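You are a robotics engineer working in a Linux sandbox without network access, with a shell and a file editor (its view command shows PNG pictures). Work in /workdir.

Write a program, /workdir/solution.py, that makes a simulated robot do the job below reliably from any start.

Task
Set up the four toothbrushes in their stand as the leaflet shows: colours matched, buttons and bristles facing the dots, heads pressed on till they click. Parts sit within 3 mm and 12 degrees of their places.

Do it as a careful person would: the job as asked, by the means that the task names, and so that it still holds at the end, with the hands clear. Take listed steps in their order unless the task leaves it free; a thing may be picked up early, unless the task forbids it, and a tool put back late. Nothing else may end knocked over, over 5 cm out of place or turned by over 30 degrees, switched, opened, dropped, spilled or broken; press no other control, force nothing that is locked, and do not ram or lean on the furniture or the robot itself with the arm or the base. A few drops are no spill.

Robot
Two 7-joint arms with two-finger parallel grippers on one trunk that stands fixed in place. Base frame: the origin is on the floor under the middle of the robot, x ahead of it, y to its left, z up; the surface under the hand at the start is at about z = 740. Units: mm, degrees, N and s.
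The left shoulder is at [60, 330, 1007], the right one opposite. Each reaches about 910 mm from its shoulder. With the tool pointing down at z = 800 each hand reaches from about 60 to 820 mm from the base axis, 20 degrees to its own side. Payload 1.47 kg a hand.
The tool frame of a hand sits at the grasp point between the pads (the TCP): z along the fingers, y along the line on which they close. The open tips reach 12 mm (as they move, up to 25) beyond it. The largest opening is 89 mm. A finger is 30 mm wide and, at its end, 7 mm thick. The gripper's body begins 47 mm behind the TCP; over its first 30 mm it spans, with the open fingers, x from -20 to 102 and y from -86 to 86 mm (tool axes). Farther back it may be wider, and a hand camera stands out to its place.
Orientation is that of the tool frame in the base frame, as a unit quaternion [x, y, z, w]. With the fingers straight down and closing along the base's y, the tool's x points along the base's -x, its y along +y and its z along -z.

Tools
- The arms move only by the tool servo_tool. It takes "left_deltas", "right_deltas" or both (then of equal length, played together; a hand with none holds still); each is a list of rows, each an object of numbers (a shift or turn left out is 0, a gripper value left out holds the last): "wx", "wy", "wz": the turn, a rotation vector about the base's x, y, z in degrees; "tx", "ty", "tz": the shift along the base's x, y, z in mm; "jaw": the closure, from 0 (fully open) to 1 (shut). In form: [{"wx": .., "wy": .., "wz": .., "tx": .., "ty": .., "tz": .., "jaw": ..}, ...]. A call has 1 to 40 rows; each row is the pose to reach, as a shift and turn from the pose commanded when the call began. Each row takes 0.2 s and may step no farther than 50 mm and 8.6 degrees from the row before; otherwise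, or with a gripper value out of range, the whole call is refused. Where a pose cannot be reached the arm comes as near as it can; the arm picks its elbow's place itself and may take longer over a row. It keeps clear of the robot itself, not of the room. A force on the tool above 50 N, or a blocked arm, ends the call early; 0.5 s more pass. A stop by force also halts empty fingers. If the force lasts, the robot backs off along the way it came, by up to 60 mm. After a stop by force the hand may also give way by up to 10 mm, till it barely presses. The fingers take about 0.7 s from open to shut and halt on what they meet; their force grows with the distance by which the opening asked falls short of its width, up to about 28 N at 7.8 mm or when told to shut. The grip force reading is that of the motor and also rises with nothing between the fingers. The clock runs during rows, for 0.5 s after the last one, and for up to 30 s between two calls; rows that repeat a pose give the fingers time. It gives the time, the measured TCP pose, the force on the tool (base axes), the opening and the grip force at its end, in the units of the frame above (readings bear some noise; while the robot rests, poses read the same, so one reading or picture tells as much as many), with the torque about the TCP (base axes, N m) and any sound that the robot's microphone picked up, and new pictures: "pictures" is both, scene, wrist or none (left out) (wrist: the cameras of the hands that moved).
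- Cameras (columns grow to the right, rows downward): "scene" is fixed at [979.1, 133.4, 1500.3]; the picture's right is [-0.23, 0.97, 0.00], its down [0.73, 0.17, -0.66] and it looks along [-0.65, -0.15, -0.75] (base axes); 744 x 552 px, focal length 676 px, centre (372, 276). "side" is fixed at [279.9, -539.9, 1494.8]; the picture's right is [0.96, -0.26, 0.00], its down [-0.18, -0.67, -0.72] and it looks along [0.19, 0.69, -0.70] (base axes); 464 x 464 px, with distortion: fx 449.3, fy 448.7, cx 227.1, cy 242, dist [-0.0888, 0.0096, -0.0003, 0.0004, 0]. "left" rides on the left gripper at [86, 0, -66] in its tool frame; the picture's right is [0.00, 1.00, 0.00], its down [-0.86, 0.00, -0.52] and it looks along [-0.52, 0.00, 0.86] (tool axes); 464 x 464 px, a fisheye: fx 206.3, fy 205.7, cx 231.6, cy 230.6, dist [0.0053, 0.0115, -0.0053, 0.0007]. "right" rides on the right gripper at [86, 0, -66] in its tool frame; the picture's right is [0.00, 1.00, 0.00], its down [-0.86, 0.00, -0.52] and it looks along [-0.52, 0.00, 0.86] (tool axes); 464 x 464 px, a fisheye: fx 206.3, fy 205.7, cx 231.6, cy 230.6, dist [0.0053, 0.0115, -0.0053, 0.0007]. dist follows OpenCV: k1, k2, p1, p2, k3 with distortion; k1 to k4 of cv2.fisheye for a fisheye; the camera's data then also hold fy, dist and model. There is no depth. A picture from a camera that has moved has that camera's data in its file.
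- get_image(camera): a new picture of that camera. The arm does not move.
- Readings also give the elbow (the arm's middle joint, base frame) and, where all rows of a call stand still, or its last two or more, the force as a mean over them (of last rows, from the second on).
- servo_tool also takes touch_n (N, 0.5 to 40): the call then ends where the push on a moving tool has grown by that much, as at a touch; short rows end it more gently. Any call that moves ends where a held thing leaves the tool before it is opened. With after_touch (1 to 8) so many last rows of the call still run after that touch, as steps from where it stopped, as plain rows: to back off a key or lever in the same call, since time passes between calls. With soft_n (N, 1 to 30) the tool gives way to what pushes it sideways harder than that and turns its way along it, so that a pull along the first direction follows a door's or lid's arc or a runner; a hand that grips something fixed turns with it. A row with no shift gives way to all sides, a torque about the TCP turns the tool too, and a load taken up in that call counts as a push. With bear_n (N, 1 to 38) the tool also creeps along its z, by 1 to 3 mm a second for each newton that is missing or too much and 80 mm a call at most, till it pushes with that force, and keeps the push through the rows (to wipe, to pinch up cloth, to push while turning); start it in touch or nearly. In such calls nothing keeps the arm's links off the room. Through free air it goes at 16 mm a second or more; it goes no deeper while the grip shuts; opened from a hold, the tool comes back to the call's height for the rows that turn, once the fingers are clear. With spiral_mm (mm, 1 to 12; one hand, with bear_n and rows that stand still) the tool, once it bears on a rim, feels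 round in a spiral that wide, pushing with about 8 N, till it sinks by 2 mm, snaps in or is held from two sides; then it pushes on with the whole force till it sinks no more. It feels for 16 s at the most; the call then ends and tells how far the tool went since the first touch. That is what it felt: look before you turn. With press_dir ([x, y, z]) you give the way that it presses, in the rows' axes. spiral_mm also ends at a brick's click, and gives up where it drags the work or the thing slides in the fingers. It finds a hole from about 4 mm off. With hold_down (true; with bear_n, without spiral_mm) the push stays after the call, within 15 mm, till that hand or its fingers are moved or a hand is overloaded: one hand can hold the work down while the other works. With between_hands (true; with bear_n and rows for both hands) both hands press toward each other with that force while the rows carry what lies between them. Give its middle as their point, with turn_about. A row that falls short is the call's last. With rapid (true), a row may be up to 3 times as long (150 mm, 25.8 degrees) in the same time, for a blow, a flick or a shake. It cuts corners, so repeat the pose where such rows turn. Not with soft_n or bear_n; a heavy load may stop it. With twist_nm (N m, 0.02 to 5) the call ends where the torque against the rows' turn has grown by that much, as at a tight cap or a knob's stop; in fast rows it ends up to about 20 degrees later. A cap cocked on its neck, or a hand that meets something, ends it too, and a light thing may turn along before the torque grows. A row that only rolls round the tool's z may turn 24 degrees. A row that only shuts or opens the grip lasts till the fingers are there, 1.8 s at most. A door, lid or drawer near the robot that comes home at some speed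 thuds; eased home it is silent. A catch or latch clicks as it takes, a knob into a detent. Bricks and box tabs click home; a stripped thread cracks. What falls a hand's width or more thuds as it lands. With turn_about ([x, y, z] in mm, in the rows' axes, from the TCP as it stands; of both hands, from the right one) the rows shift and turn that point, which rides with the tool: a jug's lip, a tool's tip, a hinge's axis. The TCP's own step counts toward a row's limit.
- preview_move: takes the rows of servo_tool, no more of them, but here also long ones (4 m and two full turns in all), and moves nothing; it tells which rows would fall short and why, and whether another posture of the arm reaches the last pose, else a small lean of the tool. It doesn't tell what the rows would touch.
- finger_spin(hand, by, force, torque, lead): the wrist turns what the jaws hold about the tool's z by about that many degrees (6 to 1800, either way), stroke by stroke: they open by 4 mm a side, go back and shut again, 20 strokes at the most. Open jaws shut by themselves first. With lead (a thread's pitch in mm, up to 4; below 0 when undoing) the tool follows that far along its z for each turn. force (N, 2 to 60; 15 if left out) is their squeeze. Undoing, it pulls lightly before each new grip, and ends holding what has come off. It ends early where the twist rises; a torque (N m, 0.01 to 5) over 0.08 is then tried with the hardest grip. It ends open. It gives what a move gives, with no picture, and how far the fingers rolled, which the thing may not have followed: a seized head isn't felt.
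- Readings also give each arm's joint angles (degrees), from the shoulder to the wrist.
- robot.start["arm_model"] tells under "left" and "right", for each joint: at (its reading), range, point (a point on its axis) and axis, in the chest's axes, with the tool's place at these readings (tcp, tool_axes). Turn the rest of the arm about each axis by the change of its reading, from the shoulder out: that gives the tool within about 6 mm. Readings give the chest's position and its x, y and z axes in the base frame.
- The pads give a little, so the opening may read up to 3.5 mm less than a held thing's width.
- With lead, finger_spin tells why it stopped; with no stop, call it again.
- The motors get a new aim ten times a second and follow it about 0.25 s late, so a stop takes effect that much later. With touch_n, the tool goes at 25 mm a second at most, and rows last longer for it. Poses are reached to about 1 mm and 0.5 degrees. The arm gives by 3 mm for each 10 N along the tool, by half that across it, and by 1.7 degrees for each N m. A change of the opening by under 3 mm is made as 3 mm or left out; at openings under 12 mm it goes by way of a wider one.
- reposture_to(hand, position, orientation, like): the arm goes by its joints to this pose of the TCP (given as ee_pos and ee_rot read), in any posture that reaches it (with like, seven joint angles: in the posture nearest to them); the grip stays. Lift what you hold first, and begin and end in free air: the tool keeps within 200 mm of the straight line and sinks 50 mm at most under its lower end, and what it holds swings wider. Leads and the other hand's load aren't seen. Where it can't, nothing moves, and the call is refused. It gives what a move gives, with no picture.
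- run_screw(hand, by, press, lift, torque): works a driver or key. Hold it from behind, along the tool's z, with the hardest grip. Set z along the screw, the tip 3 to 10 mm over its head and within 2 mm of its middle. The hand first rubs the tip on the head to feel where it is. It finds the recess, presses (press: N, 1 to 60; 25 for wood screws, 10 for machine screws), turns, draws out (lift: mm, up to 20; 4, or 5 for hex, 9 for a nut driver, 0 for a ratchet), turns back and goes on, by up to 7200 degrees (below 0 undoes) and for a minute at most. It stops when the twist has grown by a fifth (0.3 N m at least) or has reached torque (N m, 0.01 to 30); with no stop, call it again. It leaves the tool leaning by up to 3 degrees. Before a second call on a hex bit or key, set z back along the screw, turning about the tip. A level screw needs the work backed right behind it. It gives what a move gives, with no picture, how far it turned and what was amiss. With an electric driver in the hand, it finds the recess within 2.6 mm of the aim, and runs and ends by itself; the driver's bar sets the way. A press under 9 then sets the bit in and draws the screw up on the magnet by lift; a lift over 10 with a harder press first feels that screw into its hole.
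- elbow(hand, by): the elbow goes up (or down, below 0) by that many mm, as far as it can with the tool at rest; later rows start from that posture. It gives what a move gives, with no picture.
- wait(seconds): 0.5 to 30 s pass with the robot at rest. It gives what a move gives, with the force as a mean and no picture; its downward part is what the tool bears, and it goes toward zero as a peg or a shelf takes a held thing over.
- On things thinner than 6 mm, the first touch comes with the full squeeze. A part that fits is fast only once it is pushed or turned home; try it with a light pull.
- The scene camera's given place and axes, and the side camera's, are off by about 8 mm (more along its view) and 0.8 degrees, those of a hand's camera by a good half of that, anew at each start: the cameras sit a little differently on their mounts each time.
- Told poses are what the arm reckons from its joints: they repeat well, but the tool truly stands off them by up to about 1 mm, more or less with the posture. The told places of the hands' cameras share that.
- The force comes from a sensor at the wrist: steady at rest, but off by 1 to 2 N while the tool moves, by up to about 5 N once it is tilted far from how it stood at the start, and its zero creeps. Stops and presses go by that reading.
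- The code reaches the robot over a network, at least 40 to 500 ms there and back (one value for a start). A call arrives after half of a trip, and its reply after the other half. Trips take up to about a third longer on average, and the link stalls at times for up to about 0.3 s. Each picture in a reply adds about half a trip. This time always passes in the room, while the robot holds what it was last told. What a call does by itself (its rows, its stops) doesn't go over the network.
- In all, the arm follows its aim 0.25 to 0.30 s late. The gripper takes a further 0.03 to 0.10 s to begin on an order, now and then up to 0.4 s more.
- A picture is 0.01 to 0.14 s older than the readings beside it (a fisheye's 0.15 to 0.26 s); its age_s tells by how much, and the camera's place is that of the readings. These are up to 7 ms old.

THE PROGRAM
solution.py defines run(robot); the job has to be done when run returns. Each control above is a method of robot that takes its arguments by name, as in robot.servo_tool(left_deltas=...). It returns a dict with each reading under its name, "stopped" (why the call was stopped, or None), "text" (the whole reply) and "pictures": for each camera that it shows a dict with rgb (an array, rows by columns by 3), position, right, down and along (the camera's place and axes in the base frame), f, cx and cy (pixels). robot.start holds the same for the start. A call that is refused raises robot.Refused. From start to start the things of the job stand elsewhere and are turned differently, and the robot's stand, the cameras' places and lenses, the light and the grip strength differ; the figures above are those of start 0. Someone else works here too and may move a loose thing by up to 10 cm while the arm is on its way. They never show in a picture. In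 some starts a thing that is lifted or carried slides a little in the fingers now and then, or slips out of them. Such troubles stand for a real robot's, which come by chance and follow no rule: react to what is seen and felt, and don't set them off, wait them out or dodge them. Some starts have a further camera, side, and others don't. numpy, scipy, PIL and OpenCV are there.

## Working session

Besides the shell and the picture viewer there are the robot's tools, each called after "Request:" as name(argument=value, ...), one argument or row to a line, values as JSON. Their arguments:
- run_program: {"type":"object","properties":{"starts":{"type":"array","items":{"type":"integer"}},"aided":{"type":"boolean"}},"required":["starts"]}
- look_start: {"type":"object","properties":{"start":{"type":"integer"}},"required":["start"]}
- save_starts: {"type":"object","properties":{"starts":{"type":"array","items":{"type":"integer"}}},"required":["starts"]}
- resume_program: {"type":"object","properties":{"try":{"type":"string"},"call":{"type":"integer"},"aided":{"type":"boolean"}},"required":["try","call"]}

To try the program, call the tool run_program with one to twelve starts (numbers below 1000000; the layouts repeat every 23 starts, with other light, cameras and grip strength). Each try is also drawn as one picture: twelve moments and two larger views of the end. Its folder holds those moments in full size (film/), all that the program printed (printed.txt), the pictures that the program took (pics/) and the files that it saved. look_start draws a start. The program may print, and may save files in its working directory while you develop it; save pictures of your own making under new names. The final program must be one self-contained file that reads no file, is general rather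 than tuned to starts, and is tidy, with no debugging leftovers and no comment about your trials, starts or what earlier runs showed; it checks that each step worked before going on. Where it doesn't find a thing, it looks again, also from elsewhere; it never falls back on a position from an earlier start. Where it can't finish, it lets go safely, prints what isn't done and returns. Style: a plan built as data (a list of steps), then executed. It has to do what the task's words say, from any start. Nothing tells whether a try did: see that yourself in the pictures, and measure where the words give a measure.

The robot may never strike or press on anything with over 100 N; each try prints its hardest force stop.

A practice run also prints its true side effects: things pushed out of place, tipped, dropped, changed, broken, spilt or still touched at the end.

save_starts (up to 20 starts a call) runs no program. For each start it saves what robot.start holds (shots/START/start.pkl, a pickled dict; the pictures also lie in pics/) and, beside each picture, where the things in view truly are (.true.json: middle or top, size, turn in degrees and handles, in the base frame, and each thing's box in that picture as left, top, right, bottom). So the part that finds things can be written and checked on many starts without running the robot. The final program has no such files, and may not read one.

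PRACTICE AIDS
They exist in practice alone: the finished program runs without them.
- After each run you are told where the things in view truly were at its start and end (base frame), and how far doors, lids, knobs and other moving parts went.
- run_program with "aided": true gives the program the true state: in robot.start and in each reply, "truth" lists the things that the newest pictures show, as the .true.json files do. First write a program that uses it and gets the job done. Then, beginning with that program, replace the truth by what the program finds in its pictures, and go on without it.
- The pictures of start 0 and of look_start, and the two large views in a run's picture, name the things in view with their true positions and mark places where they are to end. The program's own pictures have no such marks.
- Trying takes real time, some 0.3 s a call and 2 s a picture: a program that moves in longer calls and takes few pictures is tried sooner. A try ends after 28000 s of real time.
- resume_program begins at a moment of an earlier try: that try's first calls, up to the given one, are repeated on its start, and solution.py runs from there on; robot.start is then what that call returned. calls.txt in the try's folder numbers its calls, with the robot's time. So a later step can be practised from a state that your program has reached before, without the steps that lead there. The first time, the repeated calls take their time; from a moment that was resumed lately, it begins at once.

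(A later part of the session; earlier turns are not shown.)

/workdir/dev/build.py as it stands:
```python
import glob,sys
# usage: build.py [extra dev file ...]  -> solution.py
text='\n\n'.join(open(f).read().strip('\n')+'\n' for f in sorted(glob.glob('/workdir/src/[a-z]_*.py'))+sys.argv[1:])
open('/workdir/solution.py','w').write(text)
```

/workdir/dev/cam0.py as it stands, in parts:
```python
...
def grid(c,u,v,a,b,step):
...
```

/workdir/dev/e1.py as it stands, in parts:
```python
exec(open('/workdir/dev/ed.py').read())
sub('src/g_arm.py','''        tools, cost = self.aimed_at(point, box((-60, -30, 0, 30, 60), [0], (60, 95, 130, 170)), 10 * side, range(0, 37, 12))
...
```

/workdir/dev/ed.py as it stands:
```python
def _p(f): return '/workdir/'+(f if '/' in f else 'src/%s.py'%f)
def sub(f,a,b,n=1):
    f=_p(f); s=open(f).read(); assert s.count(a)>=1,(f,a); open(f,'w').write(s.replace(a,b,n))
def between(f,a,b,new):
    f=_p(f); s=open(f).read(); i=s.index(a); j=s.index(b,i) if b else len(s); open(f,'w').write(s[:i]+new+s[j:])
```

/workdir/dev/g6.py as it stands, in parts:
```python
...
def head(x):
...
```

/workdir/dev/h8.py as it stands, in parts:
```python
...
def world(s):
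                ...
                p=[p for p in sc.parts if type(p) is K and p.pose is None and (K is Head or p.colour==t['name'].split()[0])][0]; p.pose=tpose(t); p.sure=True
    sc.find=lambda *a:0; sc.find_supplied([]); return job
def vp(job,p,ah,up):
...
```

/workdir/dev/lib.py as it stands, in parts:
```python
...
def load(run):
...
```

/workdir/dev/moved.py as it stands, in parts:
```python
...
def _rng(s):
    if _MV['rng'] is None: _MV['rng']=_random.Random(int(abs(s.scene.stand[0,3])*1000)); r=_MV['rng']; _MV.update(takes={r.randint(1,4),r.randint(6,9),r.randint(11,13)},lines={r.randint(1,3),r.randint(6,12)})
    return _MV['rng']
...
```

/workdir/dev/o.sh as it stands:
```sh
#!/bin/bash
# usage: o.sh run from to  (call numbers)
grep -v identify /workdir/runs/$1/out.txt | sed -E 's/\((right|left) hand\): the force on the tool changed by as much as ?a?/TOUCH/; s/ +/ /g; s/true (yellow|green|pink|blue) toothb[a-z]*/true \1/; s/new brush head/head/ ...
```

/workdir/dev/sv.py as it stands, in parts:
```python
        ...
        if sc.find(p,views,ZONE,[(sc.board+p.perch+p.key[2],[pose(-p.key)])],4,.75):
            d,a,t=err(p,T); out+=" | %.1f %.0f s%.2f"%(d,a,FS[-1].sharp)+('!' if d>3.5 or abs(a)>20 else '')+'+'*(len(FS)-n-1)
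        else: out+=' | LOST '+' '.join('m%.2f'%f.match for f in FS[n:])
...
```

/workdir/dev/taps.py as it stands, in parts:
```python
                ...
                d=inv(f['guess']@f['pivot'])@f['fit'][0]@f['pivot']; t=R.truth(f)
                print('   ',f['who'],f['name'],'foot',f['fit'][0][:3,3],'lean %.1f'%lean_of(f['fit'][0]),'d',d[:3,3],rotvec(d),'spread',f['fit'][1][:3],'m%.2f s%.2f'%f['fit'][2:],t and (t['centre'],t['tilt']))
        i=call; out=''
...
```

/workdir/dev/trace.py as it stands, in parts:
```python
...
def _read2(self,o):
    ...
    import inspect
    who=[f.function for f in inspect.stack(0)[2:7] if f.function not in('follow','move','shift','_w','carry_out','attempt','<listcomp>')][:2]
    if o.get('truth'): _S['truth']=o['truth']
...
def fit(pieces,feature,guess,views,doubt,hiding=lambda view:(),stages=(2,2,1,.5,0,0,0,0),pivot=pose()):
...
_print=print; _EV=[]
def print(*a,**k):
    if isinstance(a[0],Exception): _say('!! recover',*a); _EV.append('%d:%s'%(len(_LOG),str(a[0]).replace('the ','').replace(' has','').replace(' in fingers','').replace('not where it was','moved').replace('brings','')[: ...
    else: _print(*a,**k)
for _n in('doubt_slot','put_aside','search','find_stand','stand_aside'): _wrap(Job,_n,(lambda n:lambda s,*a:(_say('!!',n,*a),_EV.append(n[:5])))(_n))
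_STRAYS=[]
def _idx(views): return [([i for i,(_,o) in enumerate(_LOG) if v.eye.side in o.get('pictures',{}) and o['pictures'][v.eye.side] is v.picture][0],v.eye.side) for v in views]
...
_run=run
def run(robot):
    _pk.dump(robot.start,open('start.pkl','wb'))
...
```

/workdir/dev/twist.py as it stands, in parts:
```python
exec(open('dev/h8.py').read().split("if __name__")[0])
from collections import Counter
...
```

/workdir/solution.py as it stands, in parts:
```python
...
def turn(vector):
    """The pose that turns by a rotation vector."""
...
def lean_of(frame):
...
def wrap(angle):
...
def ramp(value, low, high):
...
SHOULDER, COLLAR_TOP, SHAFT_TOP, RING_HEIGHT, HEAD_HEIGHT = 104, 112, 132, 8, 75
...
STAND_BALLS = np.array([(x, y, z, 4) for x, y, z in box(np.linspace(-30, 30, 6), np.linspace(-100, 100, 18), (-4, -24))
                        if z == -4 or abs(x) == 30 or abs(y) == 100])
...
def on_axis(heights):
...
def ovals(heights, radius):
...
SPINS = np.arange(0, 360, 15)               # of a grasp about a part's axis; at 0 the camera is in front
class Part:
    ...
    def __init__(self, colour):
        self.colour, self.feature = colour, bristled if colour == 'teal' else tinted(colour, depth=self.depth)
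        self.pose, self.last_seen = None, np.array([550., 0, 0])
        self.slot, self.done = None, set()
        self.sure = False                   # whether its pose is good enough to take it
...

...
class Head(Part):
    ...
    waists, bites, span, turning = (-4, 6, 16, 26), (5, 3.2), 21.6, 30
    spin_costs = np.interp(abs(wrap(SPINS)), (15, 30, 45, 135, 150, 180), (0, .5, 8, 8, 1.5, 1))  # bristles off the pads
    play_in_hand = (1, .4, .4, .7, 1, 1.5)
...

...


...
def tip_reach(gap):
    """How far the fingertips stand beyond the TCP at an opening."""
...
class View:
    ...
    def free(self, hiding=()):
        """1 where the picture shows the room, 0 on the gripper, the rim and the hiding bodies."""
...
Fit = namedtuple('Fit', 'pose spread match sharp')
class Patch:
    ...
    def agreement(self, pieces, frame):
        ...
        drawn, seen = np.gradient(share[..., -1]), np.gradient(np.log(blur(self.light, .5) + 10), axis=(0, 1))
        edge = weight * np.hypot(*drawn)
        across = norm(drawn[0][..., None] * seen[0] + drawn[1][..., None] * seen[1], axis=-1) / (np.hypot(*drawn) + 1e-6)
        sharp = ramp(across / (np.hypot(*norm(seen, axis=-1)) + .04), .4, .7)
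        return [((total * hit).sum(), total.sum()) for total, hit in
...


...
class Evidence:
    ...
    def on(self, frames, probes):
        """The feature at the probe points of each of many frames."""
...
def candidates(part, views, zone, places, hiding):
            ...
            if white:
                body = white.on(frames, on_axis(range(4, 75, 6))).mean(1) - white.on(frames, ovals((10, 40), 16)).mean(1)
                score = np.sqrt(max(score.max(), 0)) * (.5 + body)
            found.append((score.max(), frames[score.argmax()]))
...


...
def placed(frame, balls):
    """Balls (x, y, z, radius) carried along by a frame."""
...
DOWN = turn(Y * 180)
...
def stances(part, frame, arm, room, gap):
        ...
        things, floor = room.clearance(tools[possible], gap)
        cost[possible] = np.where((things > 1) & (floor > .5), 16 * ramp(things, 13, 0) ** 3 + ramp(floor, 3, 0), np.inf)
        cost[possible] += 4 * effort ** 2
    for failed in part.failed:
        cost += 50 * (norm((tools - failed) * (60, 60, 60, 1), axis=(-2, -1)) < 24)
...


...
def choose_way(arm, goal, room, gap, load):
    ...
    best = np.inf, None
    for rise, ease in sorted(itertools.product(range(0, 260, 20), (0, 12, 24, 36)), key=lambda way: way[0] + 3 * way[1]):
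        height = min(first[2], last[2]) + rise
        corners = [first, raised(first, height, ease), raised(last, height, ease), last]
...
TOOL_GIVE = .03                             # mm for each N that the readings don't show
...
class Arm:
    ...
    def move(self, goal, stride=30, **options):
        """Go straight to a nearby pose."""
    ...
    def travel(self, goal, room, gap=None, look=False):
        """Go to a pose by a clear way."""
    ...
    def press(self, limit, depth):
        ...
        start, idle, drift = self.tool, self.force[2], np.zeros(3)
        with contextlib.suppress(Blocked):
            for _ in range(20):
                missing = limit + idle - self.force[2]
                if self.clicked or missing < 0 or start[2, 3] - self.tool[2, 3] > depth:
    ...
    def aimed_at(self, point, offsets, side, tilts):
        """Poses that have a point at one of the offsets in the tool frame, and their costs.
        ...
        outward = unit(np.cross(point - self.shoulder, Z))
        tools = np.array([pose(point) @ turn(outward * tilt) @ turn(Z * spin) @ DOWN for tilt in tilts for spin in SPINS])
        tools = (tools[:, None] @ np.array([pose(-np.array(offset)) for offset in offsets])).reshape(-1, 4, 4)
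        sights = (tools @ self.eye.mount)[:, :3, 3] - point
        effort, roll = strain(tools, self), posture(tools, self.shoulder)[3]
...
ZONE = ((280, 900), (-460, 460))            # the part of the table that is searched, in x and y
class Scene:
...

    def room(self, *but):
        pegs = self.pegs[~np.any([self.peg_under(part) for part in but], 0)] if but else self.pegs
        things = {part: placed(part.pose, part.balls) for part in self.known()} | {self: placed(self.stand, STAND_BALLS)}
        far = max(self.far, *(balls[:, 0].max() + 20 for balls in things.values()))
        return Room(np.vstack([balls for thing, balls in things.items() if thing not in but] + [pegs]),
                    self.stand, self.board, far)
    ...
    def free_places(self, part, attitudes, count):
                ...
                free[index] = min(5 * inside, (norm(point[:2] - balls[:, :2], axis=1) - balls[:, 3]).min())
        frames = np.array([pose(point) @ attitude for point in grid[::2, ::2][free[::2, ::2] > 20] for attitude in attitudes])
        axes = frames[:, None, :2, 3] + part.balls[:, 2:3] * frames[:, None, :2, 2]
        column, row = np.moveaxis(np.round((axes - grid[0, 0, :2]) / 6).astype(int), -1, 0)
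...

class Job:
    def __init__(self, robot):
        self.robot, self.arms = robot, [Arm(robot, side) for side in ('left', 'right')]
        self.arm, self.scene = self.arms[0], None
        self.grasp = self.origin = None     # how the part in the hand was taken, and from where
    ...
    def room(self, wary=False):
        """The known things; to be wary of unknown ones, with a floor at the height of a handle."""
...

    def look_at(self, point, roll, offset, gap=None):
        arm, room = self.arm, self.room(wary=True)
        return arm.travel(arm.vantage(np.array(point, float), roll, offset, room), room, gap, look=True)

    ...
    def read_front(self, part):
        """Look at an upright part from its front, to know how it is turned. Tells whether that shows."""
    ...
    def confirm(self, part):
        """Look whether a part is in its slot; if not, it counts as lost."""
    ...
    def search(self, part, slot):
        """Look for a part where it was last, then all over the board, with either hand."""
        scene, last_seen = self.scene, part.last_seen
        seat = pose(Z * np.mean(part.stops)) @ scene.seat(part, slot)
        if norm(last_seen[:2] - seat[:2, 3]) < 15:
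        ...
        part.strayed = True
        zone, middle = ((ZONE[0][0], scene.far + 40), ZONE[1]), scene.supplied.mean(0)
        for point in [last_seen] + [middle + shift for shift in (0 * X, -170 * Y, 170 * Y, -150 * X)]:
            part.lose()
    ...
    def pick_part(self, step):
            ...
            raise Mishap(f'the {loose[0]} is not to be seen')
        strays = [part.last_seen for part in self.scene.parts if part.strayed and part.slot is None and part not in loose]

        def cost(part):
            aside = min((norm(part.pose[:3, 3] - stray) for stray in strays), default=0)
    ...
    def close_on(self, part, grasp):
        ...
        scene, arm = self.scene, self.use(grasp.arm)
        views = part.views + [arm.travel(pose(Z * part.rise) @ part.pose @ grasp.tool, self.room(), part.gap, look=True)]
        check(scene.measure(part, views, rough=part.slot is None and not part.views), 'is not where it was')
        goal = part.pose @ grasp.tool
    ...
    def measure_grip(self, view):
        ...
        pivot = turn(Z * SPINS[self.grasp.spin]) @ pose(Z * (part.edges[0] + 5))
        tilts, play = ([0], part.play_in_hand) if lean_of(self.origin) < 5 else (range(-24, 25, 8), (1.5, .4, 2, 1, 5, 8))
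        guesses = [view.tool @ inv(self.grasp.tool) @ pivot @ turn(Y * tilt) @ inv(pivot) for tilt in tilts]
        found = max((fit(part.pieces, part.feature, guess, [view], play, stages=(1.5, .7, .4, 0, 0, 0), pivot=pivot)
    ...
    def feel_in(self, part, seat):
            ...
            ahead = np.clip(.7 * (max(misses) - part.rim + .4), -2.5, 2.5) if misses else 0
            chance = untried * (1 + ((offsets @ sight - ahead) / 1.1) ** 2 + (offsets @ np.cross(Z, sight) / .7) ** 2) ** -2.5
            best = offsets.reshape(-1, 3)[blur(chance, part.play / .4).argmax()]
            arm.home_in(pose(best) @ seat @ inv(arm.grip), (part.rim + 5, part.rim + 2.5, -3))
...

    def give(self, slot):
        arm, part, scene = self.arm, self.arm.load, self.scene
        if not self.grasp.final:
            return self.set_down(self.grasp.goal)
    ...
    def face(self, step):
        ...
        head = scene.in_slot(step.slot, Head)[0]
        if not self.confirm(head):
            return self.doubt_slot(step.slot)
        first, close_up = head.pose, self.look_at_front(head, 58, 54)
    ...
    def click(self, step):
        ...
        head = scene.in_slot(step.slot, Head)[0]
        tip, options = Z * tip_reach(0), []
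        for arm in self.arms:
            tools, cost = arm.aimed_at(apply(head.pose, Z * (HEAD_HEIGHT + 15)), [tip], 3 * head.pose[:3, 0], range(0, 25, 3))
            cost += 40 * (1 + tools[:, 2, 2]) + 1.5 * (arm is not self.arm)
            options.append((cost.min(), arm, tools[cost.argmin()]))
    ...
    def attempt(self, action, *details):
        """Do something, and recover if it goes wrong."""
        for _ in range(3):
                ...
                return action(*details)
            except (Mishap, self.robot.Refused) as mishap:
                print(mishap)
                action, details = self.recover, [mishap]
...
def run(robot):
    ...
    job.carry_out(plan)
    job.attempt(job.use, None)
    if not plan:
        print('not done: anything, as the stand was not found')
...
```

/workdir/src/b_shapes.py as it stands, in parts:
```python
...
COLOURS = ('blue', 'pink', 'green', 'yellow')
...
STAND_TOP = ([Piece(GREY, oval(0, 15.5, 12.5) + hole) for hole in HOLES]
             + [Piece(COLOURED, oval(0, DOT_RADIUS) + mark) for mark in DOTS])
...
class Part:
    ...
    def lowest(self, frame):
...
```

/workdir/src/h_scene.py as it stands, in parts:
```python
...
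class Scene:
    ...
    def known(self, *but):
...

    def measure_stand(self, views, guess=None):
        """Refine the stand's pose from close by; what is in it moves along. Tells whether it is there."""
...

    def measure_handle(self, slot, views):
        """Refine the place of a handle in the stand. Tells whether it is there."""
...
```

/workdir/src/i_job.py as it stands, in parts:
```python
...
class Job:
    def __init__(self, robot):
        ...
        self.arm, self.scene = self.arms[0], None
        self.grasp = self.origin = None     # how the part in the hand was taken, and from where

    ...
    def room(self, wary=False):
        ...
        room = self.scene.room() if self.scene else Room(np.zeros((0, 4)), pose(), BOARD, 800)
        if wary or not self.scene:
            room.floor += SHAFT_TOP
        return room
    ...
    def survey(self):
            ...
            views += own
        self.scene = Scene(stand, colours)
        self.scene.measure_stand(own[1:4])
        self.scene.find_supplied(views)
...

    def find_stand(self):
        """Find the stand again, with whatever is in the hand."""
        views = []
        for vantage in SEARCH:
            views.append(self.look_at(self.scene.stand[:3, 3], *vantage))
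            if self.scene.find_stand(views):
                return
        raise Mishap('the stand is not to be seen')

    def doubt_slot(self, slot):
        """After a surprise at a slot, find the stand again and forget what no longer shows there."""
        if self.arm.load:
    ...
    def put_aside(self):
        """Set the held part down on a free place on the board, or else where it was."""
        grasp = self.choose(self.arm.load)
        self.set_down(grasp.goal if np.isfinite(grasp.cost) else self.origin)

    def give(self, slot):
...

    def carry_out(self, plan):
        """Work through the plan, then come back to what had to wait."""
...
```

```bash
cd /workdir && python3 - <<'E'
exec(open('dev/ed.py').read())
between('h_scene',"    def measure_stand(self, views, guess=None):","    def measure_handle(self",'''    def move_stand(self, stand):
        """Take the stand to be at another pose; what is in it moves along."""
        for part in self.known():
            if part.slot is not None:
                part.pose = stand @ inv(self.stand) @ part.pose
        self.stand = stand

    def measure_stand(self, views):
        """Refine the stand's pose from close by. Tells whether it is there."""
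        found = fit(STAND_TOP, printed(*COLOURS), self.stand, views, (2, 2, .7, 0, 0, 1),
                    self.hiding(None, stand=False), (2, 1, .5, 0, 0, 0))
        there = found.match > .55 and not differ(found.pose, self.stand, 8, 4)
        if there:
            self.move_stand(found.pose)
        return there

    def find_stand(self, views):
        """Search the views for the stand, where it was and round about."""
        if self.measure_stand(views):
            return True
        before = self.stand
        found = search_stand(views, before[:2, 3:] + (-220, 220), before[2, 3], lambda view: view.held, self.colours)
        if found and norm((found[0] - before)[:3, 3]) < 130:
            self.move_stand(found[0])
            if self.measure_stand(views):
                return True
            self.move_stand(before)
        return False

''')
between('i_job',"    def find_stand(self):","    def doubt_slot(",'''    def find_stand(self):
        """Find the stand again, with whatever is in the hand, from where no handle hides the dots."""
        self.stand_lost, views = True, []
        for roll in (40, 130, 220, 300):
            views.append(self.look_at(apply(self.scene.stand, 110 * X), roll, (86, 0, 240)))
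            if self.scene.find_stand(views):
                self.stand_lost = False
                return
        raise Mishap('the stand is not to be seen')

''')
sub('i_job',"        self.grasp = self.origin = None ","        self.stand_lost = True\n        self.grasp = self.origin = None ")
sub('i_job',"        if wary or not self.scene:\n","        if wary or self.stand_lost:\n")
sub('i_job',"        self.scene = Scene(stand, colours)\n","        self.scene, self.stand_lost = Scene(stand, colours), False\n")
sub('i_job',"        grasp = self.choose(self.arm.load)\n        self.set_down(grasp.goal if np.isfinite(grasp.cost) else self.origin)\n",
'''        grasp = NO_GRASP if self.stand_lost else self.choose(self.arm.load)
        self.set_down(grasp.goal if np.isfinite(grasp.cost) else self.origin)

    def put_below(self):
        """Set the held part down right under the hand."""
        self.set_down(pose(Z * (self.scene.board - self.arm.load.lowest(self.arm.held))) @ self.arm.held)
''')
between('i_job',"    def carry_out(self, plan):","def run(robot):",'''    def perform(self, step):
        if self.stand_lost:
            self.find_stand()
        getattr(self, step.action)(step)

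    def carry_out(self, plan):
        """Work through the plan, then come back to what had to wait."""
        attempts = dict.fromkeys(plan, 0)
        for allowed in ATTEMPTS:
            while step := self.next_step(plan, attempts, allowed):
                attempts[step] += 1
                self.attempt(self.perform, step)
                if self.next_step(plan, attempts, allowed) != step:
                    for put_down in (self.put_aside, self.put_aside, self.put_below):
                        if self.arm.load:
                            self.attempt(put_down)
                    if self.arm.load:
                        return


''')
sub('dev/trace.py',"'carry_out','attempt'","'carry_out','perform','attempt'")
sub('dev/h8.py',"    sc.find=lambda *a:0;","    job.stand_lost=False; sc.find=lambda *a:0;")
sub('dev/moved.py',"lines={r.randint(1,3),r.randint(6,12)}","lines={r.randint(2,4),r.randint(6,9),r.randint(12,14)}")
sub('dev/moved.py',"takes={r.randint(1,4),r.randint(6,9),r.randint(11,13)}","takes={r.randint(1,12)}")
E
python3 dev/build.py dev/trace.py dev/moved.py; python3 dev/h8.py 3 | cut -c1-200
```

```text
3: [l-2,48,218]l0/0 [l13,43,199]l90/0 [l-16,46,199]l90/0 [l-7,34,178]l90/0 l45/0 l135/8 l120/8 r90/0 [r-13,47,171]l30/0[l4,70!!,80] [l3,34,178]l30/8[l4,70!!,80] [l13,34,178]l270/8[l5,55,153] [l-2,47,1
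```

Request:
run_program(
  starts=[84,85,87,88],
  aided=true,
)

```text
start 84: the program ran to its end; ended at 752 s after 292 calls; force stops 0; side effects: none; picture: runs/027_start84/film.png
truly, at the start (base frame, mm): toothbrush stand middle [614.0, -65.0, 770.0], turned 91.0 degrees; blue toothbrush handle middle [515.0, 86.0, 818.0], turned -66.0 degrees; blue marker ring middle [652.0, -263.0, 764.0], turned -91.0 degrees; pink toothbrush handle middle [672.0, 167.0, 818.0], turned -121.0 degrees; pink marker ring middle [587.0, -261.0, 764.0], turned -91.0 degrees; green toothbrush handle middle [606.0, 113.0, 818.0], turned -91.0 degrees; green marker ring middle [654.0, -203.0, 764.0], turned -91.0 degrees; yellow toothbrush handle middle [542.0, 170.0, 818.0], turned -41.0 degrees; yellow marker ring middle [589.0, -201.0, 764.0], turned -91.0 degrees; new brush head middle [500.0, -29.0, 789.0], turned -91.0 degrees; new brush head middle [499.0, -95.0, 789.0], turned -56.0 degrees; new brush head middle [498.0, -158.0, 789.0], turned -116.0 degrees; new brush head middle [496.0, -225.0, 789.0], turned -76.0 degrees; grey work board middle [582.0, -51.0, 753.0], turned -91.0 degrees
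truly, at the end (base frame, mm): toothbrush stand middle [614.0, -65.0, 770.0], turned 91.0 degrees; blue toothbrush handle middle [610.0, -143.0, 828.0], turned 87.0 degrees; blue marker ring middle [610.0, -143.0, 870.0], turned -101.0 degrees; pink toothbrush handle middle [608.0, -91.0, 828.0], turned 88.0 degrees; pink marker ring middle [609.0, -91.0, 870.0], turned -144.0 degrees; green toothbrush handle middle [608.0, -39.0, 828.0], turned 85.0 degrees; green marker ring middle [607.0, -39.0, 870.0], turned -128.0 degrees; yellow toothbrush handle middle [607.0, 13.0, 828.0], turned 91.0 degrees; yellow marker ring middle [607.0, 13.0, 870.0], turned -101.0 degrees; new brush head middle [608.0, 13.0, 911.0], turned 93.0 degrees; new brush head middle [610.0, -39.0, 911.0], turned 90.0 degrees; new brush head middle [612.0, -143.0, 911.0], turned 93.0 degrees; new brush head middle [611.0, -90.0, 911.0], turned 92.0 degrees; funnel crown middle [515.0, 661.0, 746.0], turned -90.0 degrees; funnel crown middle [515.0, 723.0, 746.0], turned -90.0 degrees
65:MOVED stand 62; find_; 69:seat of yellow handle is moved; 77:MOVED blue ring 68; 81:blue ring is moved; searc; 130:MOVED stand 41; find_; 134:seat of yellow ring is moved; 182:MOVED stand 38; find_; 185:seat of teal head is moved
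taps 111111111211
yaws b-4 p-3 g-6 y0 n2 n-1 n2 n1

start 85: the program ran to its end; ended at 878 s after 295 calls; force stops 0; side effects: none; picture: runs/027_start85/film.png
truly, at the start (base frame, mm): toothbrush stand middle [523.0, -23.0, 770.0], turned 85.0 degrees; blue toothbrush handle middle [450.0, 114.0, 818.0], turned -63.0 degrees; blue marker ring middle [607.0, -226.0, 764.0], turned -88.0 degrees; pink toothbrush handle middle [602.0, 204.0, 818.0], turned -118.0 degrees; pink marker ring middle [542.0, -228.0, 764.0], turned -88.0 degrees; green toothbrush handle middle [539.0, 147.0, 818.0], turned -88.0 degrees; green marker ring middle [605.0, -166.0, 764.0], turned -88.0 degrees; yellow toothbrush handle middle [472.0, 199.0, 818.0], turned -38.0 degrees; yellow marker ring middle [540.0, -168.0, 764.0], turned -88.0 degrees; new brush head middle [442.0, -2.0, 789.0], turned -88.0 degrees; new brush head middle [445.0, -68.0, 789.0], turned -53.0 degrees; new brush head middle [447.0, -131.0, 789.0], turned -113.0 degrees; new brush head middle [449.0, -197.0, 789.0], turned -73.0 degrees; grey work board middle [525.0, -19.0, 753.0], turned -88.0 degrees
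truly, at the end (base frame, mm): toothbrush stand middle [523.0, -23.0, 770.0], turned 85.0 degrees; blue toothbrush handle middle [511.0, -100.0, 828.0], turned 83.0 degrees; blue marker ring middle [511.0, -100.0, 870.0], turned -99.0 degrees; pink toothbrush handle middle [515.0, -48.0, 828.0], turned 86.0 degrees; pink marker ring middle [515.0, -49.0, 870.0], turned -152.0 degrees; green toothbrush handle middle [519.0, 4.0, 828.0], turned 84.0 degrees; green marker ring middle [519.0, 3.0, 870.0], turned -117.0 degrees; yellow toothbrush handle middle [524.0, 56.0, 828.0], turned 84.0 degrees; yellow marker ring middle [524.0, 56.0, 870.0], turned -115.0 degrees; new brush head middle [522.0, 3.0, 911.0], turned 83.0 degrees; new brush head middle [517.0, -48.0, 911.0], turned 85.0 degrees; new brush head middle [513.0, -100.0, 911.0], turned 85.0 degrees; new brush head middle [526.0, 55.0, 911.0], turned 86.0 degrees; boat funnel middle [545.0, 535.0, 762.0], turned -90.0 degrees; funnel crown middle [465.0, 611.0, 746.0], turned -90.0 degrees; boat funnel middle [545.0, 590.0, 762.0], turned -90.0 degrees
39:MOVED stand 34; find_; 43:seat of green handle is moved; 126:MOVED stand 69; find_; 130:seat of blue ring is moved; 210:MOVED teal head 51; 212:teal head is moved; searc; 263:MOVED stand 29; find_; 267:seat of teal head is moved
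taps 111111111111
yaws b-2 p1 g-1 y-1 n-2 n0 n0 n1

start 87: the program ran to its end; ended at 672 s after 283 calls; force stops 0; side effects: none; picture: runs/027_start87/film.png
truly, at the start (base frame, mm): toothbrush stand middle [553.0, 53.0, 770.0], turned 146.0 degrees; blue toothbrush handle middle [443.0, 239.0, 818.0], turned -68.0 degrees; blue marker ring middle [569.0, -113.0, 764.0], turned -93.0 degrees; pink toothbrush handle middle [603.0, 316.0, 818.0], turned -123.0 degrees; pink marker ring middle [504.0, -110.0, 764.0], turned -93.0 degrees; green toothbrush handle middle [535.0, 264.0, 818.0], turned -93.0 degrees; green marker ring middle [573.0, -53.0, 764.0], turned -93.0 degrees; yellow toothbrush handle middle [473.0, 323.0, 818.0], turned -43.0 degrees; yellow marker ring middle [508.0, -50.0, 764.0], turned -93.0 degrees; new brush head middle [425.0, 125.0, 789.0], turned -93.0 degrees; new brush head middle [422.0, 59.0, 789.0], turned -58.0 degrees; new brush head middle [418.0, -4.0, 789.0], turned -118.0 degrees; new brush head middle [414.0, -70.0, 789.0], turned -78.0 degrees; grey work board middle [506.0, 101.0, 753.0], turned -93.0 degrees; boat funnel middle [495.0, 635.0, 762.0], turned -90.0 degrees
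truly, at the end (base frame, mm): toothbrush stand middle [554.0, 53.0, 770.0], turned 146.0 degrees; blue toothbrush handle middle [616.0, 5.0, 828.0], turned 144.0 degrees; blue marker ring middle [616.0, 5.0, 870.0], turned -98.0 degrees; pink toothbrush handle middle [572.0, 33.0, 828.0], turned 146.0 degrees; pink marker ring middle [572.0, 34.0, 870.0], turned -144.0 degrees; green toothbrush handle middle [529.0, 62.0, 828.0], turned 144.0 degrees; green marker ring middle [529.0, 62.0, 870.0], turned -55.0 degrees; yellow toothbrush handle middle [485.0, 91.0, 828.0], turned 145.0 degrees; yellow marker ring middle [486.0, 91.0, 870.0], turned -117.0 degrees; new brush head middle [487.0, 93.0, 911.0], turned 145.0 degrees; new brush head middle [530.0, 64.0, 911.0], turned 145.0 degrees; new brush head middle [573.0, 35.0, 911.0], turned 148.0 degrees; new brush head middle [617.0, 6.0, 911.0], turned 143.0 degrees
49:MOVED stand 56; find_; 52:seat of green handle is moved; 99:MOVED green ring 81; 100:green ring is moved; searc; 112:MOVED stand 34; find_; 115:seat of green ring is moved; 250:MOVED stand 58; find_; 255:seat of teal head is moved
taps 111111111111
yaws b-2 p0 g-2 y-1 n-1 n-1 n2 n-3

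start 88: the program ran to its end; ended at 850 s after 333 calls; force stops 2, the hardest at 50 N; side effects: none; picture: runs/027_start88/film.png
truly, at the start (base frame, mm): toothbrush stand middle [685.0, -122.0, 770.0], turned -89.0 degrees; blue toothbrush handle middle [569.0, 2.0, 818.0], turned -64.0 degrees; blue marker ring middle [717.0, -342.0, 764.0], turned -89.0 degrees; pink toothbrush handle middle [723.0, 89.0, 818.0], turned -119.0 degrees; pink marker ring middle [652.0, -342.0, 764.0], turned -89.0 degrees; green toothbrush handle middle [658.0, 33.0, 818.0], turned -89.0 degrees; green marker ring middle [717.0, -282.0, 764.0], turned -89.0 degrees; yellow toothbrush handle middle [593.0, 87.0, 818.0], turned -39.0 degrees; yellow marker ring middle [652.0, -282.0, 764.0], turned -89.0 degrees; new brush head middle [558.0, -113.0, 789.0], turned -89.0 degrees; new brush head middle [559.0, -179.0, 789.0], turned -54.0 degrees; new brush head middle [559.0, -242.0, 789.0], turned -114.0 degrees; new brush head middle [560.0, -309.0, 789.0], turned -74.0 degrees; grey work board middle [640.0, -132.0, 753.0], turned -89.0 degrees
truly, at the end (base frame, mm): toothbrush stand middle [685.0, -122.0, 770.0], turned -89.0 degrees; blue toothbrush handle middle [690.0, -43.0, 828.0], turned -95.0 degrees; blue marker ring middle [690.0, -44.0, 870.0], turned -32.0 degrees; pink toothbrush handle middle [691.0, -96.0, 828.0], turned -93.0 degrees; pink marker ring middle [691.0, -96.0, 870.0], turned 21.0 degrees; green toothbrush handle middle [691.0, -148.0, 828.0], turned -89.0 degrees; green marker ring middle [691.0, -148.0, 870.0], turned -85.0 degrees; yellow toothbrush handle middle [692.0, -200.0, 828.0], turned -90.0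 degrees; yellow marker ring middle [692.0, -200.0, 870.0], turned 55.0 degrees; new brush head middle [690.0, -200.0, 911.0], turned -91.0 degrees; new brush head middle [689.0, -96.0, 911.0], turned -88.0 degrees; new brush head middle [689.0, -148.0, 911.0], turned -86.0 degrees; new brush head middle [688.0, -44.0, 911.0], turned -85.0 degrees; funnel crown middle [565.0, 611.0, 746.0], turned -90.0 degrees; boat funnel middle [645.0, 535.0, 762.0], turned -90.0 degrees; boat funnel middle [645.0, 590.0, 762.0], turned -90.0 degrees
67:MOVED stand 48; find_; 70:seat of blue handle is moved; 118:MOVED blue ring 41; 119:blue ring is moved; searc; 132:MOVED stand 28; 133:blue ring slipped; searc; 141:no grasp  blue ring to its place; searc; 155:blue ring not been caught; searc; find_; 182:seat of blue ring is moved; 233:MOVED stand 58; find_; 237:seat of teal head is moved
taps 111111111111
yaws b-6 p-4 g0 y-1 n-2 n1 n3 n4
```

```bash
cd /workdir && bash dev/o.sh 027_start88 130 176 | grep -v -E "look_at|look_from|travel/use|home_in" | cut -c1-150
```

```text
130 r t370 close_on/take [716.4 -339.5 786.9 -6.8 -4.1 119.7] F[0.2 -0.4 0.4] g26.9/0 
 measure RING [718.1 -342.6 760.2] yaw90 lean0.0 d[-0.2 0.1 -0.3][0.0 0.0 0.0] m0.89 s0.95 true blue [717 -342] yaw-179 tilt0 z[760 768]
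131 r t372 close_on/take [716.4 -339.5 786.9 -6.8 -4.1 119.7] F[0.1 -0.4 0.3] g17.5/28 
132 r t373 take [715.9 -339.6 824.4 -6.9 -4.1 119.7] F[0.0 -0.4 -0.1] g17.5/28 held [717.7 -342.6 797.7]
!! recover MOVED stand 28
133 r t375 travel/line_up [704.4 -258.7 946.9 -4.1 -4.6 142.7] F[0.5 -0.4 0.1] g0.0/22 (right hand): the held thing left the tool; the commanded thud 
!! recover the blue ring has slipped in the fingers
134 r t377 tighten/recover [704.4 -258.7 946.9 -4.1 -4.6 142.7] F[0.3 -0.3 0.3] g0.0/23 
!! search blue ring 0
 stray blue ring 3 [653 -330 757] lean 39 true blue [652 -328] yaw15 tilt138 z[752 769]
 stray blue ring 5 [653 -328 761] lean 38 true blue [652 -328] yaw15 tilt138 z[752 769]
== take blue ring slot 0
!! recover no grasp brings the blue ring to its place
142 r t410 recover [652.6 -329.5 912.1 0.0 -0.2 90.0] F[0.0 0.0 0.2] g49.7/0 
!! search blue ring 0
 stray blue ring 3 [653 -329 761] lean 0 true blue [652 -328] yaw15 tilt138 z[752 769]
 stray blue ring 5 [653 -328 761] lean 39 true blue [652 -328] yaw15 tilt138 z[752 769]
== take blue ring slot 0
 grasp right cost 105 tilt 24 at [-9 -2 9] to [592 92 752] lean 0
150 r t442 travel/close_on [652.6 -328.8 856.3 -0.2 -0.0 90.0] F[0.0 -0.4 0.2] g49.7/0 
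151 r t447 travel/close_on [664.1 -316.4 840.8 -7.8 14.6 -123.7] F[0.1 -0.2 0.1] g26.9/0 
 measure RING [650.8 -329.3 757.8] yaw-140 lean32.0 d[-0.2 -0.2 0.1][-7.8 7.5 -0.0] m0.83 s0.85 true blue [652 -328] yaw15 tilt138 z[752 769]
152 r t449 close_on/take [664.8 -321.6 835.3 2.9 13.0 -127.2] F[-0.1 0.3 -0.1] g26.9/0 
153 r t452 close_on/take [664.6 -320.8 784.3 2.9 13.1 -127.2] F[0.0 0.4 0.1] g26.9/0 
 measure RING [650.8 -329.1 757.0] yaw-141 lean30.6 d[-0.4 0.4 -0.7][-5.9 2.8 -0.0] m0.82 s0.85 true blue [652 -328] yaw15 tilt138 z[752 769]
154 r t453 close_on/take [666.3 -324.2 784.8 2.9 13.0 -127.2] F[0.2 0.4 0.3] g26.9/0 
155 r t455 close_on/take [666.4 -323.0 785.4 2.9 13.0 -127.2] F[0.5 2.7 1.8] g3.1/25 
!! recover the blue ring has not been caught
156 r t456 recover/run [666.3 -324.2 784.3 2.8 13.2 -127.3] F[0.0 0.2 0.0] g36.0/0 
157 r t458 recover [665.7 -323.7 844.6 2.8 13.2 -127.3] F[-0.2 0.4 -0.2] g36.0/0 
!! search blue ring 0
 stray blue ring 3 [643 -332 755] lean 36 true blue [643 -330] yaw48 tilt149 z[752 768]
 stray blue ring 5 [643 -331 759] lean 30 true blue [643 -330] yaw48 tilt149 z[752 768]
== take blue ring slot 0
 grasp right cost 87 tilt 24 at [-9 2 7] to [592 92 752] lean 0
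164 r t489 travel/close_on [632.1 -326.9 839.1 -1.5 -5.4 156.4] F[0.2 -0.3 0.2] g27.6/0 
 measure RING [644.5 -332.5 755.7] yaw-10 lean26.2 d[0.1 -0.3 -0.0][-4.9 5.5 -0.0] m0.89 s0.94 true blue [643 -330] yaw48 tilt149 z[752 768]
165 r t490 close_on/take [635.0 -325.6 831.8 -5.0 0.5 153.5] F[0.2 -0.4 0.1] g27.6/0 
166 r t493 close_on/take [634.8 -325.2 781.5 -5.0 0.5 153.5] F[0.1 -0.3 0.4] g27.6/0 
 measure RING [644.6 -332.6 756.3] yaw-11 lean30.3 d[0.2 0.2 0.5][-5.6 -1.5 -0.0] m0.80 s0.93 true blue [643 -330] yaw48 tilt149 z[752 768]
167 r t494 close_on/take [635.1 -322.9 781.8 -5.0 0.5 153.5] F[0.2 -0.4 0.3] g27.6/0 
168 r t496 close_on/take [635.1 -322.8 781.9 -5.0 0.5 153.5] F[0.2 -0.4 0.3] g17.5/28 
169 r t497 take [635.7 -322.5 820.3 -5.0 0.5 153.5] F[0.2 -0.1 0.2] g17.5/28 held [646.0 -330.6 794.5]
170 r t502 travel/set_down [608.7 -60.7 890.2 -11.6 -14.3 -91.0] F[0.4 -0.7 0.1] g17.5/28 held [616.2 -54.1 863.1]
171 r t506 travel/set_down [591.6 94.5 810.3 -15.4 -23.1 -23.3] F[0.3 -0.7 0.5] g17.5/28 held [592.1 92.2 781.5]
172 r t509 set_down/give [591.7 94.4 782.4 -15.4 -23.1 -23.3] F[0.4 -1.0 1.1] g17.5/28 TOUCH held [592.2 92.1 753.6]
173 r t510 let_go/set_down [591.7 94.2 782.7 -15.4 -23.1 -23.3] F[0.2 -1.6 1.7] g27.6/0 
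174 r t512 let_go/set_down [591.7 94.1 840.1 -15.4 -23.1 -23.3] F[0.2 -0.7 0.4] g27.6/0 
== take blue ring slot 0
 grasp right cost 5 tilt 8 at [0 -0 3] final
175 r t518 travel/close_on [588.8 91.7 837.7 0.9 -8.1 -173.9] F[0.1 -0.2 0.4] g27.6/0 
 measure RING [592.6 91.5 752.3] yaw171 lean0.0 d[-0.7 0.4 -0.1][0.0 0.0 0.0] m0.90 s0.91 true blue [591 92] yaw-131 tilt180 z[752 760]
 measure RING [592.7 91.5 752.5] yaw171 lean0.0 d[-0.2 -0.0 0.2][0.0 0.0 0.0] m0.89 s0.91 true blue [591 92] yaw-131 tilt180 z[752 760]
176 r t519 close_on/take [589.5 90.9 829.9 0.9 -8.1 -173.9] F[0.1 -0.2 0.5] g27.6/0 
```

```bash
cd /workdir && python3 - <<'E'
exec(open('dev/ed.py').read())
sub('i_job',"        if not self.confirm(head):\n            return self.doubt_slot(step.slot)","        if not self.read_front(head):\n            return self.doubt_slot(step.slot)")
sub('b_shapes',"        self.pose, self.last_seen = None, np.array([550., 0, 0])\n","        self.pose = self.last_seen = None\n")
sub('i_job','''        scene, last_seen = self.scene, part.last_seen
''','''        scene, middle = self.scene, self.scene.supplied.mean(0)
        last_seen = scene.stand[:3, 3] if part.last_seen is None else part.last_seen
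''')
sub('i_job',"        zone, middle = ((ZONE[0][0], scene.far + 40), ZONE[1]), scene.supplied.mean(0)\n","        zone = (ZONE[0][0], scene.far + 40), ZONE[1]\n")
sub('i_job','''        strays = [part.last_seen for part in self.scene.parts if part.strayed and part.slot is None and part not in loose]
''','''        strays = [part.last_seen for part in self.scene.parts
                  if part.strayed and part.slot is None and part.last_seen is not None and part not in loose]
''')
sub('h_scene','''        frames = np.array([pose(point) @ attitude for point in grid[::2, ::2][free[::2, ::2] > 20] for attitude in attitudes])
''','''        points = grid[::2, ::2][free[::2, ::2] > 20]
        frames = np.reshape([pose(point) @ attitude for point in points for attitude in attitudes], (-1, 4, 4))
''')
sub('i_job','''        """Do something, and recover if it goes wrong."""''','''        """Do something, and recover if it goes wrong or a picture can't be made sense of."""''')
sub('i_job',"except (Mishap, self.robot.Refused) as mishap:\n                print(mishap)","except (Mishap, self.robot.Refused, LookupError, ValueError, cv2.error) as mishap:\n                print('trouble:', mishap)")
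sub('dev/trace.py',"def print(*a,**k):\n","def print(*a,**k):\n    if a[0]=='trouble:':\n        a=a[1:]\n        if not isinstance(a[0],Mishap): _print('BUG',_tb.format_exc()[-600:])\n")
E
python3 dev/build.py; cat > dev/unused.py <<'E'
import ast,re
s=open('/workdir/solution.py').read(); t=ast.parse(s)
defs=set(); uses=set()
for n in ast.walk(t):
    if isinstance(n,(ast.FunctionDef,ast.ClassDef)): defs.add(n.name)
    elif isinstance(n,ast.Name): (defs if isinstance(n.ctx,ast.Store) else uses).add(n.id)
    elif isinstance(n,ast.Attribute): (defs if isinstance(n.ctx,ast.Store) else uses).add(n.attr)
    elif isinstance(n,ast.arg): defs.add(n.arg)
print('unused',sorted(defs-uses))
for f in ast.walk(t):
    if isinstance(f,ast.FunctionDef):
        st={n.id for n in ast.walk(f) if isinstance(n,ast.Name) and isinstance(n.ctx,ast.Store)}|{a.arg for a in f.args.args}
        ld={n.id for n in ast.walk(f) if isinstance(n,ast.Name) and isinstance(n.ctx,ast.Load)}
        if st-ld-{'_','self'}: print(f.name,st-ld-{'_','self'})
for i,l in enumerate(s.split('\n')):
    if len(l)>120: print(i+1,len(l),l.strip()[:60])
print(len(s.split('\n')),'lines')
E
python3 dev/unused.py; grep -n "spread" solution.py
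```

```text
unused ['_', '__init__', '__str__', 'click', 'face', 'put', 'run']
shows {'views'}
296 121 spin_costs = np.interp(abs(wrap(SPINS)), (15, 30, 45, 135, 1
526 121 across = norm(drawn[0][..., None] * seen[0] + drawn[1][..., 
672 121 body = white.on(frames, on_axis(range(4, 75, 6))).mean(1) - 
886 121 cost[possible] = np.where((things > 1) & (floor > .5), 16 * 
984 121 for rise, ease in sorted(itertools.product(range(0, 260, 20)
1141 121 self.move(pose(self.tool[:3, 3] + Z * max(0, self.force[2] -
1160 122 tools = np.array([pose(point) @ turn(outward * tilt) @ turn(
1220 121 things = {part: placed(part.pose, part.balls) for part in se
1638 121 views = part.views + [arm.travel(pose(Z * part.rise) @ part.
1707 122 tilts, play = ([0], part.play_in_hand) if lean_of(self.origi
1747 126 chance = untried * (1 + ((offsets @ sight - ahead) / 1.1) **
1856 126 tools, cost = arm.aimed_at(apply(head.pose, Z * (HEAD_HEIGHT
1943 lines
437:Fit = namedtuple('Fit', 'pose spread match sharp')
559:    spread = np.zeros(6)
560:    spread[loose] = np.sqrt(np.diag(inv(information)))
563:    return Fit(moved(values), spread, coloured - spill, sharp)
630:def spread_round(points, attitudes, step):
647:    frames = spread_round(seeds, [pose(-mark) for mark in DOTS], 2)
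669:            frames = spread_round(seed[None], attitudes, 6)
```

```bash
cd /workdir && python3 - <<'E'
exec(open('dev/ed.py').read())
sub('c_vision',"'pose spread match sharp'","'pose match sharp'")
sub('c_vision',"    spread = np.zeros(6)\n    spread[loose] = np.sqrt(np.diag(inv(information)))\n","")
sub('c_vision',"Fit(moved(values), spread, coloured","Fit(moved(values), coloured")
sub('b_shapes',"    spin_costs = np.interp(abs(wrap(SPINS)), (15, 30, 45, 135, 150, 180), (0, .5, 8, 8, 1.5, 1))  # bristles off the pads",
 "    # the bristles are kept off the pads\n    spin_costs = np.interp(abs(wrap(SPINS)), (15, 30, 45, 135, 150, 180), (0, .5, 8, 8, 1.5, 1))")
sub('c_vision',"        edge = weight * np.hypot(*drawn)\n        across = norm(drawn[0][..., None] * seen[0] + drawn[1][..., None] * seen[1], axis=-1) / (np.hypot(*drawn) + 1e-6)\n",
 "        steepness = np.hypot(*drawn)\n        edge = weight * steepness\n        across = norm(drawn[0][..., None] * seen[0] + drawn[1][..., None] * seen[1], axis=-1) / (steepness + 1e-6)\n")
sub('d_search',"""                body = white.on(frames, on_axis(range(4, 75, 6))).mean(1) - white.on(frames, ovals((10, 40), 16)).mean(1)
                score = np.sqrt(max(score.max(), 0)) * (.5 + body)""","""                stem = white.on(frames, on_axis(range(4, 75, 6))).mean(1)
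                beside = white.on(frames, ovals((10, 40), 16)).mean(1)
                score = np.sqrt(max(score.max(), 0)) * (.5 + stem - beside)""")
sub('f_plan',"""        cost[possible] = np.where((things > 1) & (floor > .5), 16 * ramp(things, 13, 0) ** 3 + ramp(floor, 3, 0), np.inf)
        cost[possible] += 4 * effort ** 2
""","""        tightness = 16 * ramp(things, 13, 0) ** 3 + ramp(floor, 3, 0)
        cost[possible] = np.where((things > 1) & (floor > .5), tightness + 4 * effort ** 2, np.inf)
""")
sub('f_plan',"""    for rise, ease in sorted(itertools.product(range(0, 260, 20), (0, 12, 24, 36)), key=lambda way: way[0] + 3 * way[1]):
""","""    ways = itertools.product(range(0, 260, 20), (0, 12, 24, 36))
    for rise, ease in sorted(ways, key=lambda way: way[0] + 3 * way[1]):
""")
sub('g_arm',"""        with contextlib.suppress(Blocked):
            self.move(pose(self.tool[:3, 3] + Z * max(0, self.force[2] - idle) * TOOL_GIVE, self.aim[:3, :3]), stride=12)
""","""        eased = self.tool[:3, 3] + Z * max(0, self.force[2] - idle) * TOOL_GIVE
        with contextlib.suppress(Blocked):
            self.move(pose(eased, self.aim[:3, :3]), stride=12)
""")
sub('g_arm',"""        tools = np.array([pose(point) @ turn(outward * tilt) @ turn(Z * spin) @ DOWN for tilt in tilts for spin in SPINS])
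""","""        tools = np.array([pose(point) @ turn(outward * tilt) @ turn(Z * spin) @ DOWN
                          for tilt in tilts for spin in SPINS])
""")
sub('h_scene',"""        things = {part: placed(part.pose, part.balls) for part in self.known()} | {self: placed(self.stand, STAND_BALLS)}
""","""        things = {part: placed(part.pose, part.balls) for part in self.known()}
        things['stand'] = placed(self.stand, STAND_BALLS)
""")
sub('h_scene',"    def room(self, *but):\n","    def room(self, *but):\n        \"\"\"What a hand has to keep clear of, but for some parts.\"\"\"\n")
sub('i_job',"""        views = part.views + [arm.travel(pose(Z * part.rise) @ part.pose @ grasp.tool, self.room(), part.gap, look=True)]
""","""        over = pose(Z * part.rise) @ part.pose @ grasp.tool
        views = part.views + [arm.travel(over, self.room(), part.gap, look=True)]
""")
sub('i_job',"""        tilts, play = ([0], part.play_in_hand) if lean_of(self.origin) < 5 else (range(-24, 25, 8), (1.5, .4, 2, 1, 5, 8))
""","""        tilts, play = [0], part.play_in_hand
        if lean_of(self.origin) >= 5:
            tilts, play = range(-24, 25, 8), (1.5, .4, 2, 1, 5, 8)
""")
sub('i_job',"""            chance = untried * (1 + ((offsets @ sight - ahead) / 1.1) ** 2 + (offsets @ np.cross(Z, sight) / .7) ** 2) ** -2.5
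""","""            along, across = (offsets @ sight - ahead) / 1.1, offsets @ np.cross(Z, sight) / .7
            chance = untried * (1 + along ** 2 + across ** 2) ** -2.5
""")
sub('i_job',"""        tip, options = Z * tip_reach(0), []
        for arm in self.arms:
            tools, cost = arm.aimed_at(apply(head.pose, Z * (HEAD_HEIGHT + 15)), [tip], 3 * head.pose[:3, 0], range(0, 25, 3))
""","""        tip, above, options = Z * tip_reach(0), apply(head.pose, Z * (HEAD_HEIGHT + 15)), []
        for arm in self.arms:
            tools, cost = arm.aimed_at(above, [tip], 3 * head.pose[:3, 0], range(0, 25, 3))
""")
sub('i_job',"    def give(self, slot):\n","    def give(self, slot):\n        \"\"\"Bring the held part to its slot, or to the place for which it was taken.\"\"\"\n")
sub('i_job',"class Job:\n","class Job:\n    \"\"\"Carries out the plan's steps with both arms, one at a time.\"\"\"\n\n")
sub('i_job',"    def look_at(self, point, roll, offset, gap=None):\n","    def look_at(self, point, roll, offset, gap=None):\n        \"\"\"A view of a point from well above, by the present hand.\"\"\"\n")
sub('i_job',"    def perform(self, step):\n","    def perform(self, step):\n        \"\"\"Make one attempt at a step.\"\"\"\n")
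sub('i_job',"    job.attempt(job.use, None)\n","    job.attempt(job.use, None)              # both hands go clear\n")
sub('a_geom','''heads.

Lengths''','''heads.

The hands' cameras are calibrated on the stand's dots. The stand and the parts are located by
fitting drawings of their shapes to the pictures, and measured again before each grasp and each
insertion. make_plan lists the steps and Job.carry_out works through them; a step counts as done
only once it has been seen or felt to be. A part that has slipped or been moved is searched for.

Lengths''')
sub('dev/taps.py',"'spread',f['fit'][1][:3],'m%.2f s%.2f'%f['fit'][2:]","'m%.2f s%.2f'%f['fit'][-2:]")
E
python3 dev/build.py; python3 dev/unused.py; python3 dev/h8.py 3 | cut -c1-120; sed -i 's/ s%.2f"%(d,a,FS\[-1\].sharp)/"%(d,a)/' dev/sv.py; python3 dev/sv.py HaRiHe 021_start46; grep -n -i -E "trial|start [0-9]|earlier run|debug|TODO|open\(|pickle" solution.py; grep -n "#" solution.py | grep -v -- "-----" | cut -c1-140
```

```text
unused ['_', '__init__', '__str__', 'click', 'face', 'put', 'run']
shows {'views'}
1963 lines
3: [l-2,48,218]l0/0 [l13,43,199]l90/0 [l-16,46,199]l90/0 [l-7,34,178]l90/0 l45/0 l135/8 l120/8 r90/0 [r-13,47,171]l30/0[
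021_start46  | 1.3 1 | 1.2 -1 | 0.5 3 | 1.6 1 | 2.9 -0 | 0.8 -0 | 3.6 -0! | 0.8 -0 | 1.8 -3 | 1.0 -0 | 1.8 -3 | 2.0 2 19s
104:# hue, tolerance of the hue, and the saturations over which a pixel comes to count
110:SLOTS = (-78, -26, 26, 78)                  # along the stand's y
114:HOLE_PLAY = 13                              # how far a handle can turn either way in its oval hole
117:# A convex piece of a shape; one with a facing sits on the side of the body that faces that way.
181:SPINS = np.arange(0, 360, 15)               # of a grasp about a part's axis; at 0 the camera is in front
213:        self.sure = False                   # whether its pose is good enough to take it
214:        self.sought = False                 # whether it has been searched for since it was last in doubt
215:        self.strayed = False                # whether it has ever been searched for
216:        self.views = []                     # those in which it was examined as it lies now
217:        self.failed = []                    # tool poses at which it could not be taken
301:    # the bristles are kept off the pads
305:    twists = 0                              # how often it has been turned on its shaft
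361:        self.held = []                      # the outline of what the hand holds
442:FINE = 5                                    # drawing resolution, in steps per pixel
779:BOARD = 752                                 # the rough height of the work board
780:TIP = 25                                    # how far nearly shut fingers reach beyond the TCP
849:# tool: its pose in the part's frame; goal: where the part goes; final: whether that is its seat
935:MARGIN = 20                                 # kept free on the way across
1002:ARM_STIFFNESS = 1.3                         # N for each mm by which the aim lies beyond the tool
1003:TOOL_GIVE = .03                             # mm for each N that the readings don't show
1004:LOOKING_GAP = 50                            # the fingers' gap for a close look between them
1015:        self.load = self.grip = None        # the part in the hand, and its pose in the tool frame
1016:        self.held_gap = 0                   # the gap at which it was taken
1192:ZONE = ((280, 900), (-460, 460))            # the part of the table that is searched, in x and y
1202:        self.supplied = np.zeros((0, 3))    # where the parts stood at first
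1203:        self.pegs = np.zeros((0, 4))        # balls for the pegs that the rings and heads stood on
1204:        self.far = 0                        # beyond this, the leaflet may stand
1414:        pieces = (RINGED_HANDLE if self.in_slot(slot, Ring) else handle.pieces)[1:]     # its foot is in the hole
1434:ATTEMPTS = (7, 12, 16)                      # allowed for a step by the end of each round
1437:# how far toward the arm's own side of the stand to look, the wrist's roll, where the tool frame
1438:# has that point, and the gap of the fingers
1458:        self.grasp = self.origin = None     # how the part in the hand was taken, and from where
1460:    # ---- looking round
1592:    # ---- taking a part
1713:    # ---- putting it in its place
1828:    # ---- the steps
1957:    job.attempt(job.use, None)              # both hands go clear
```

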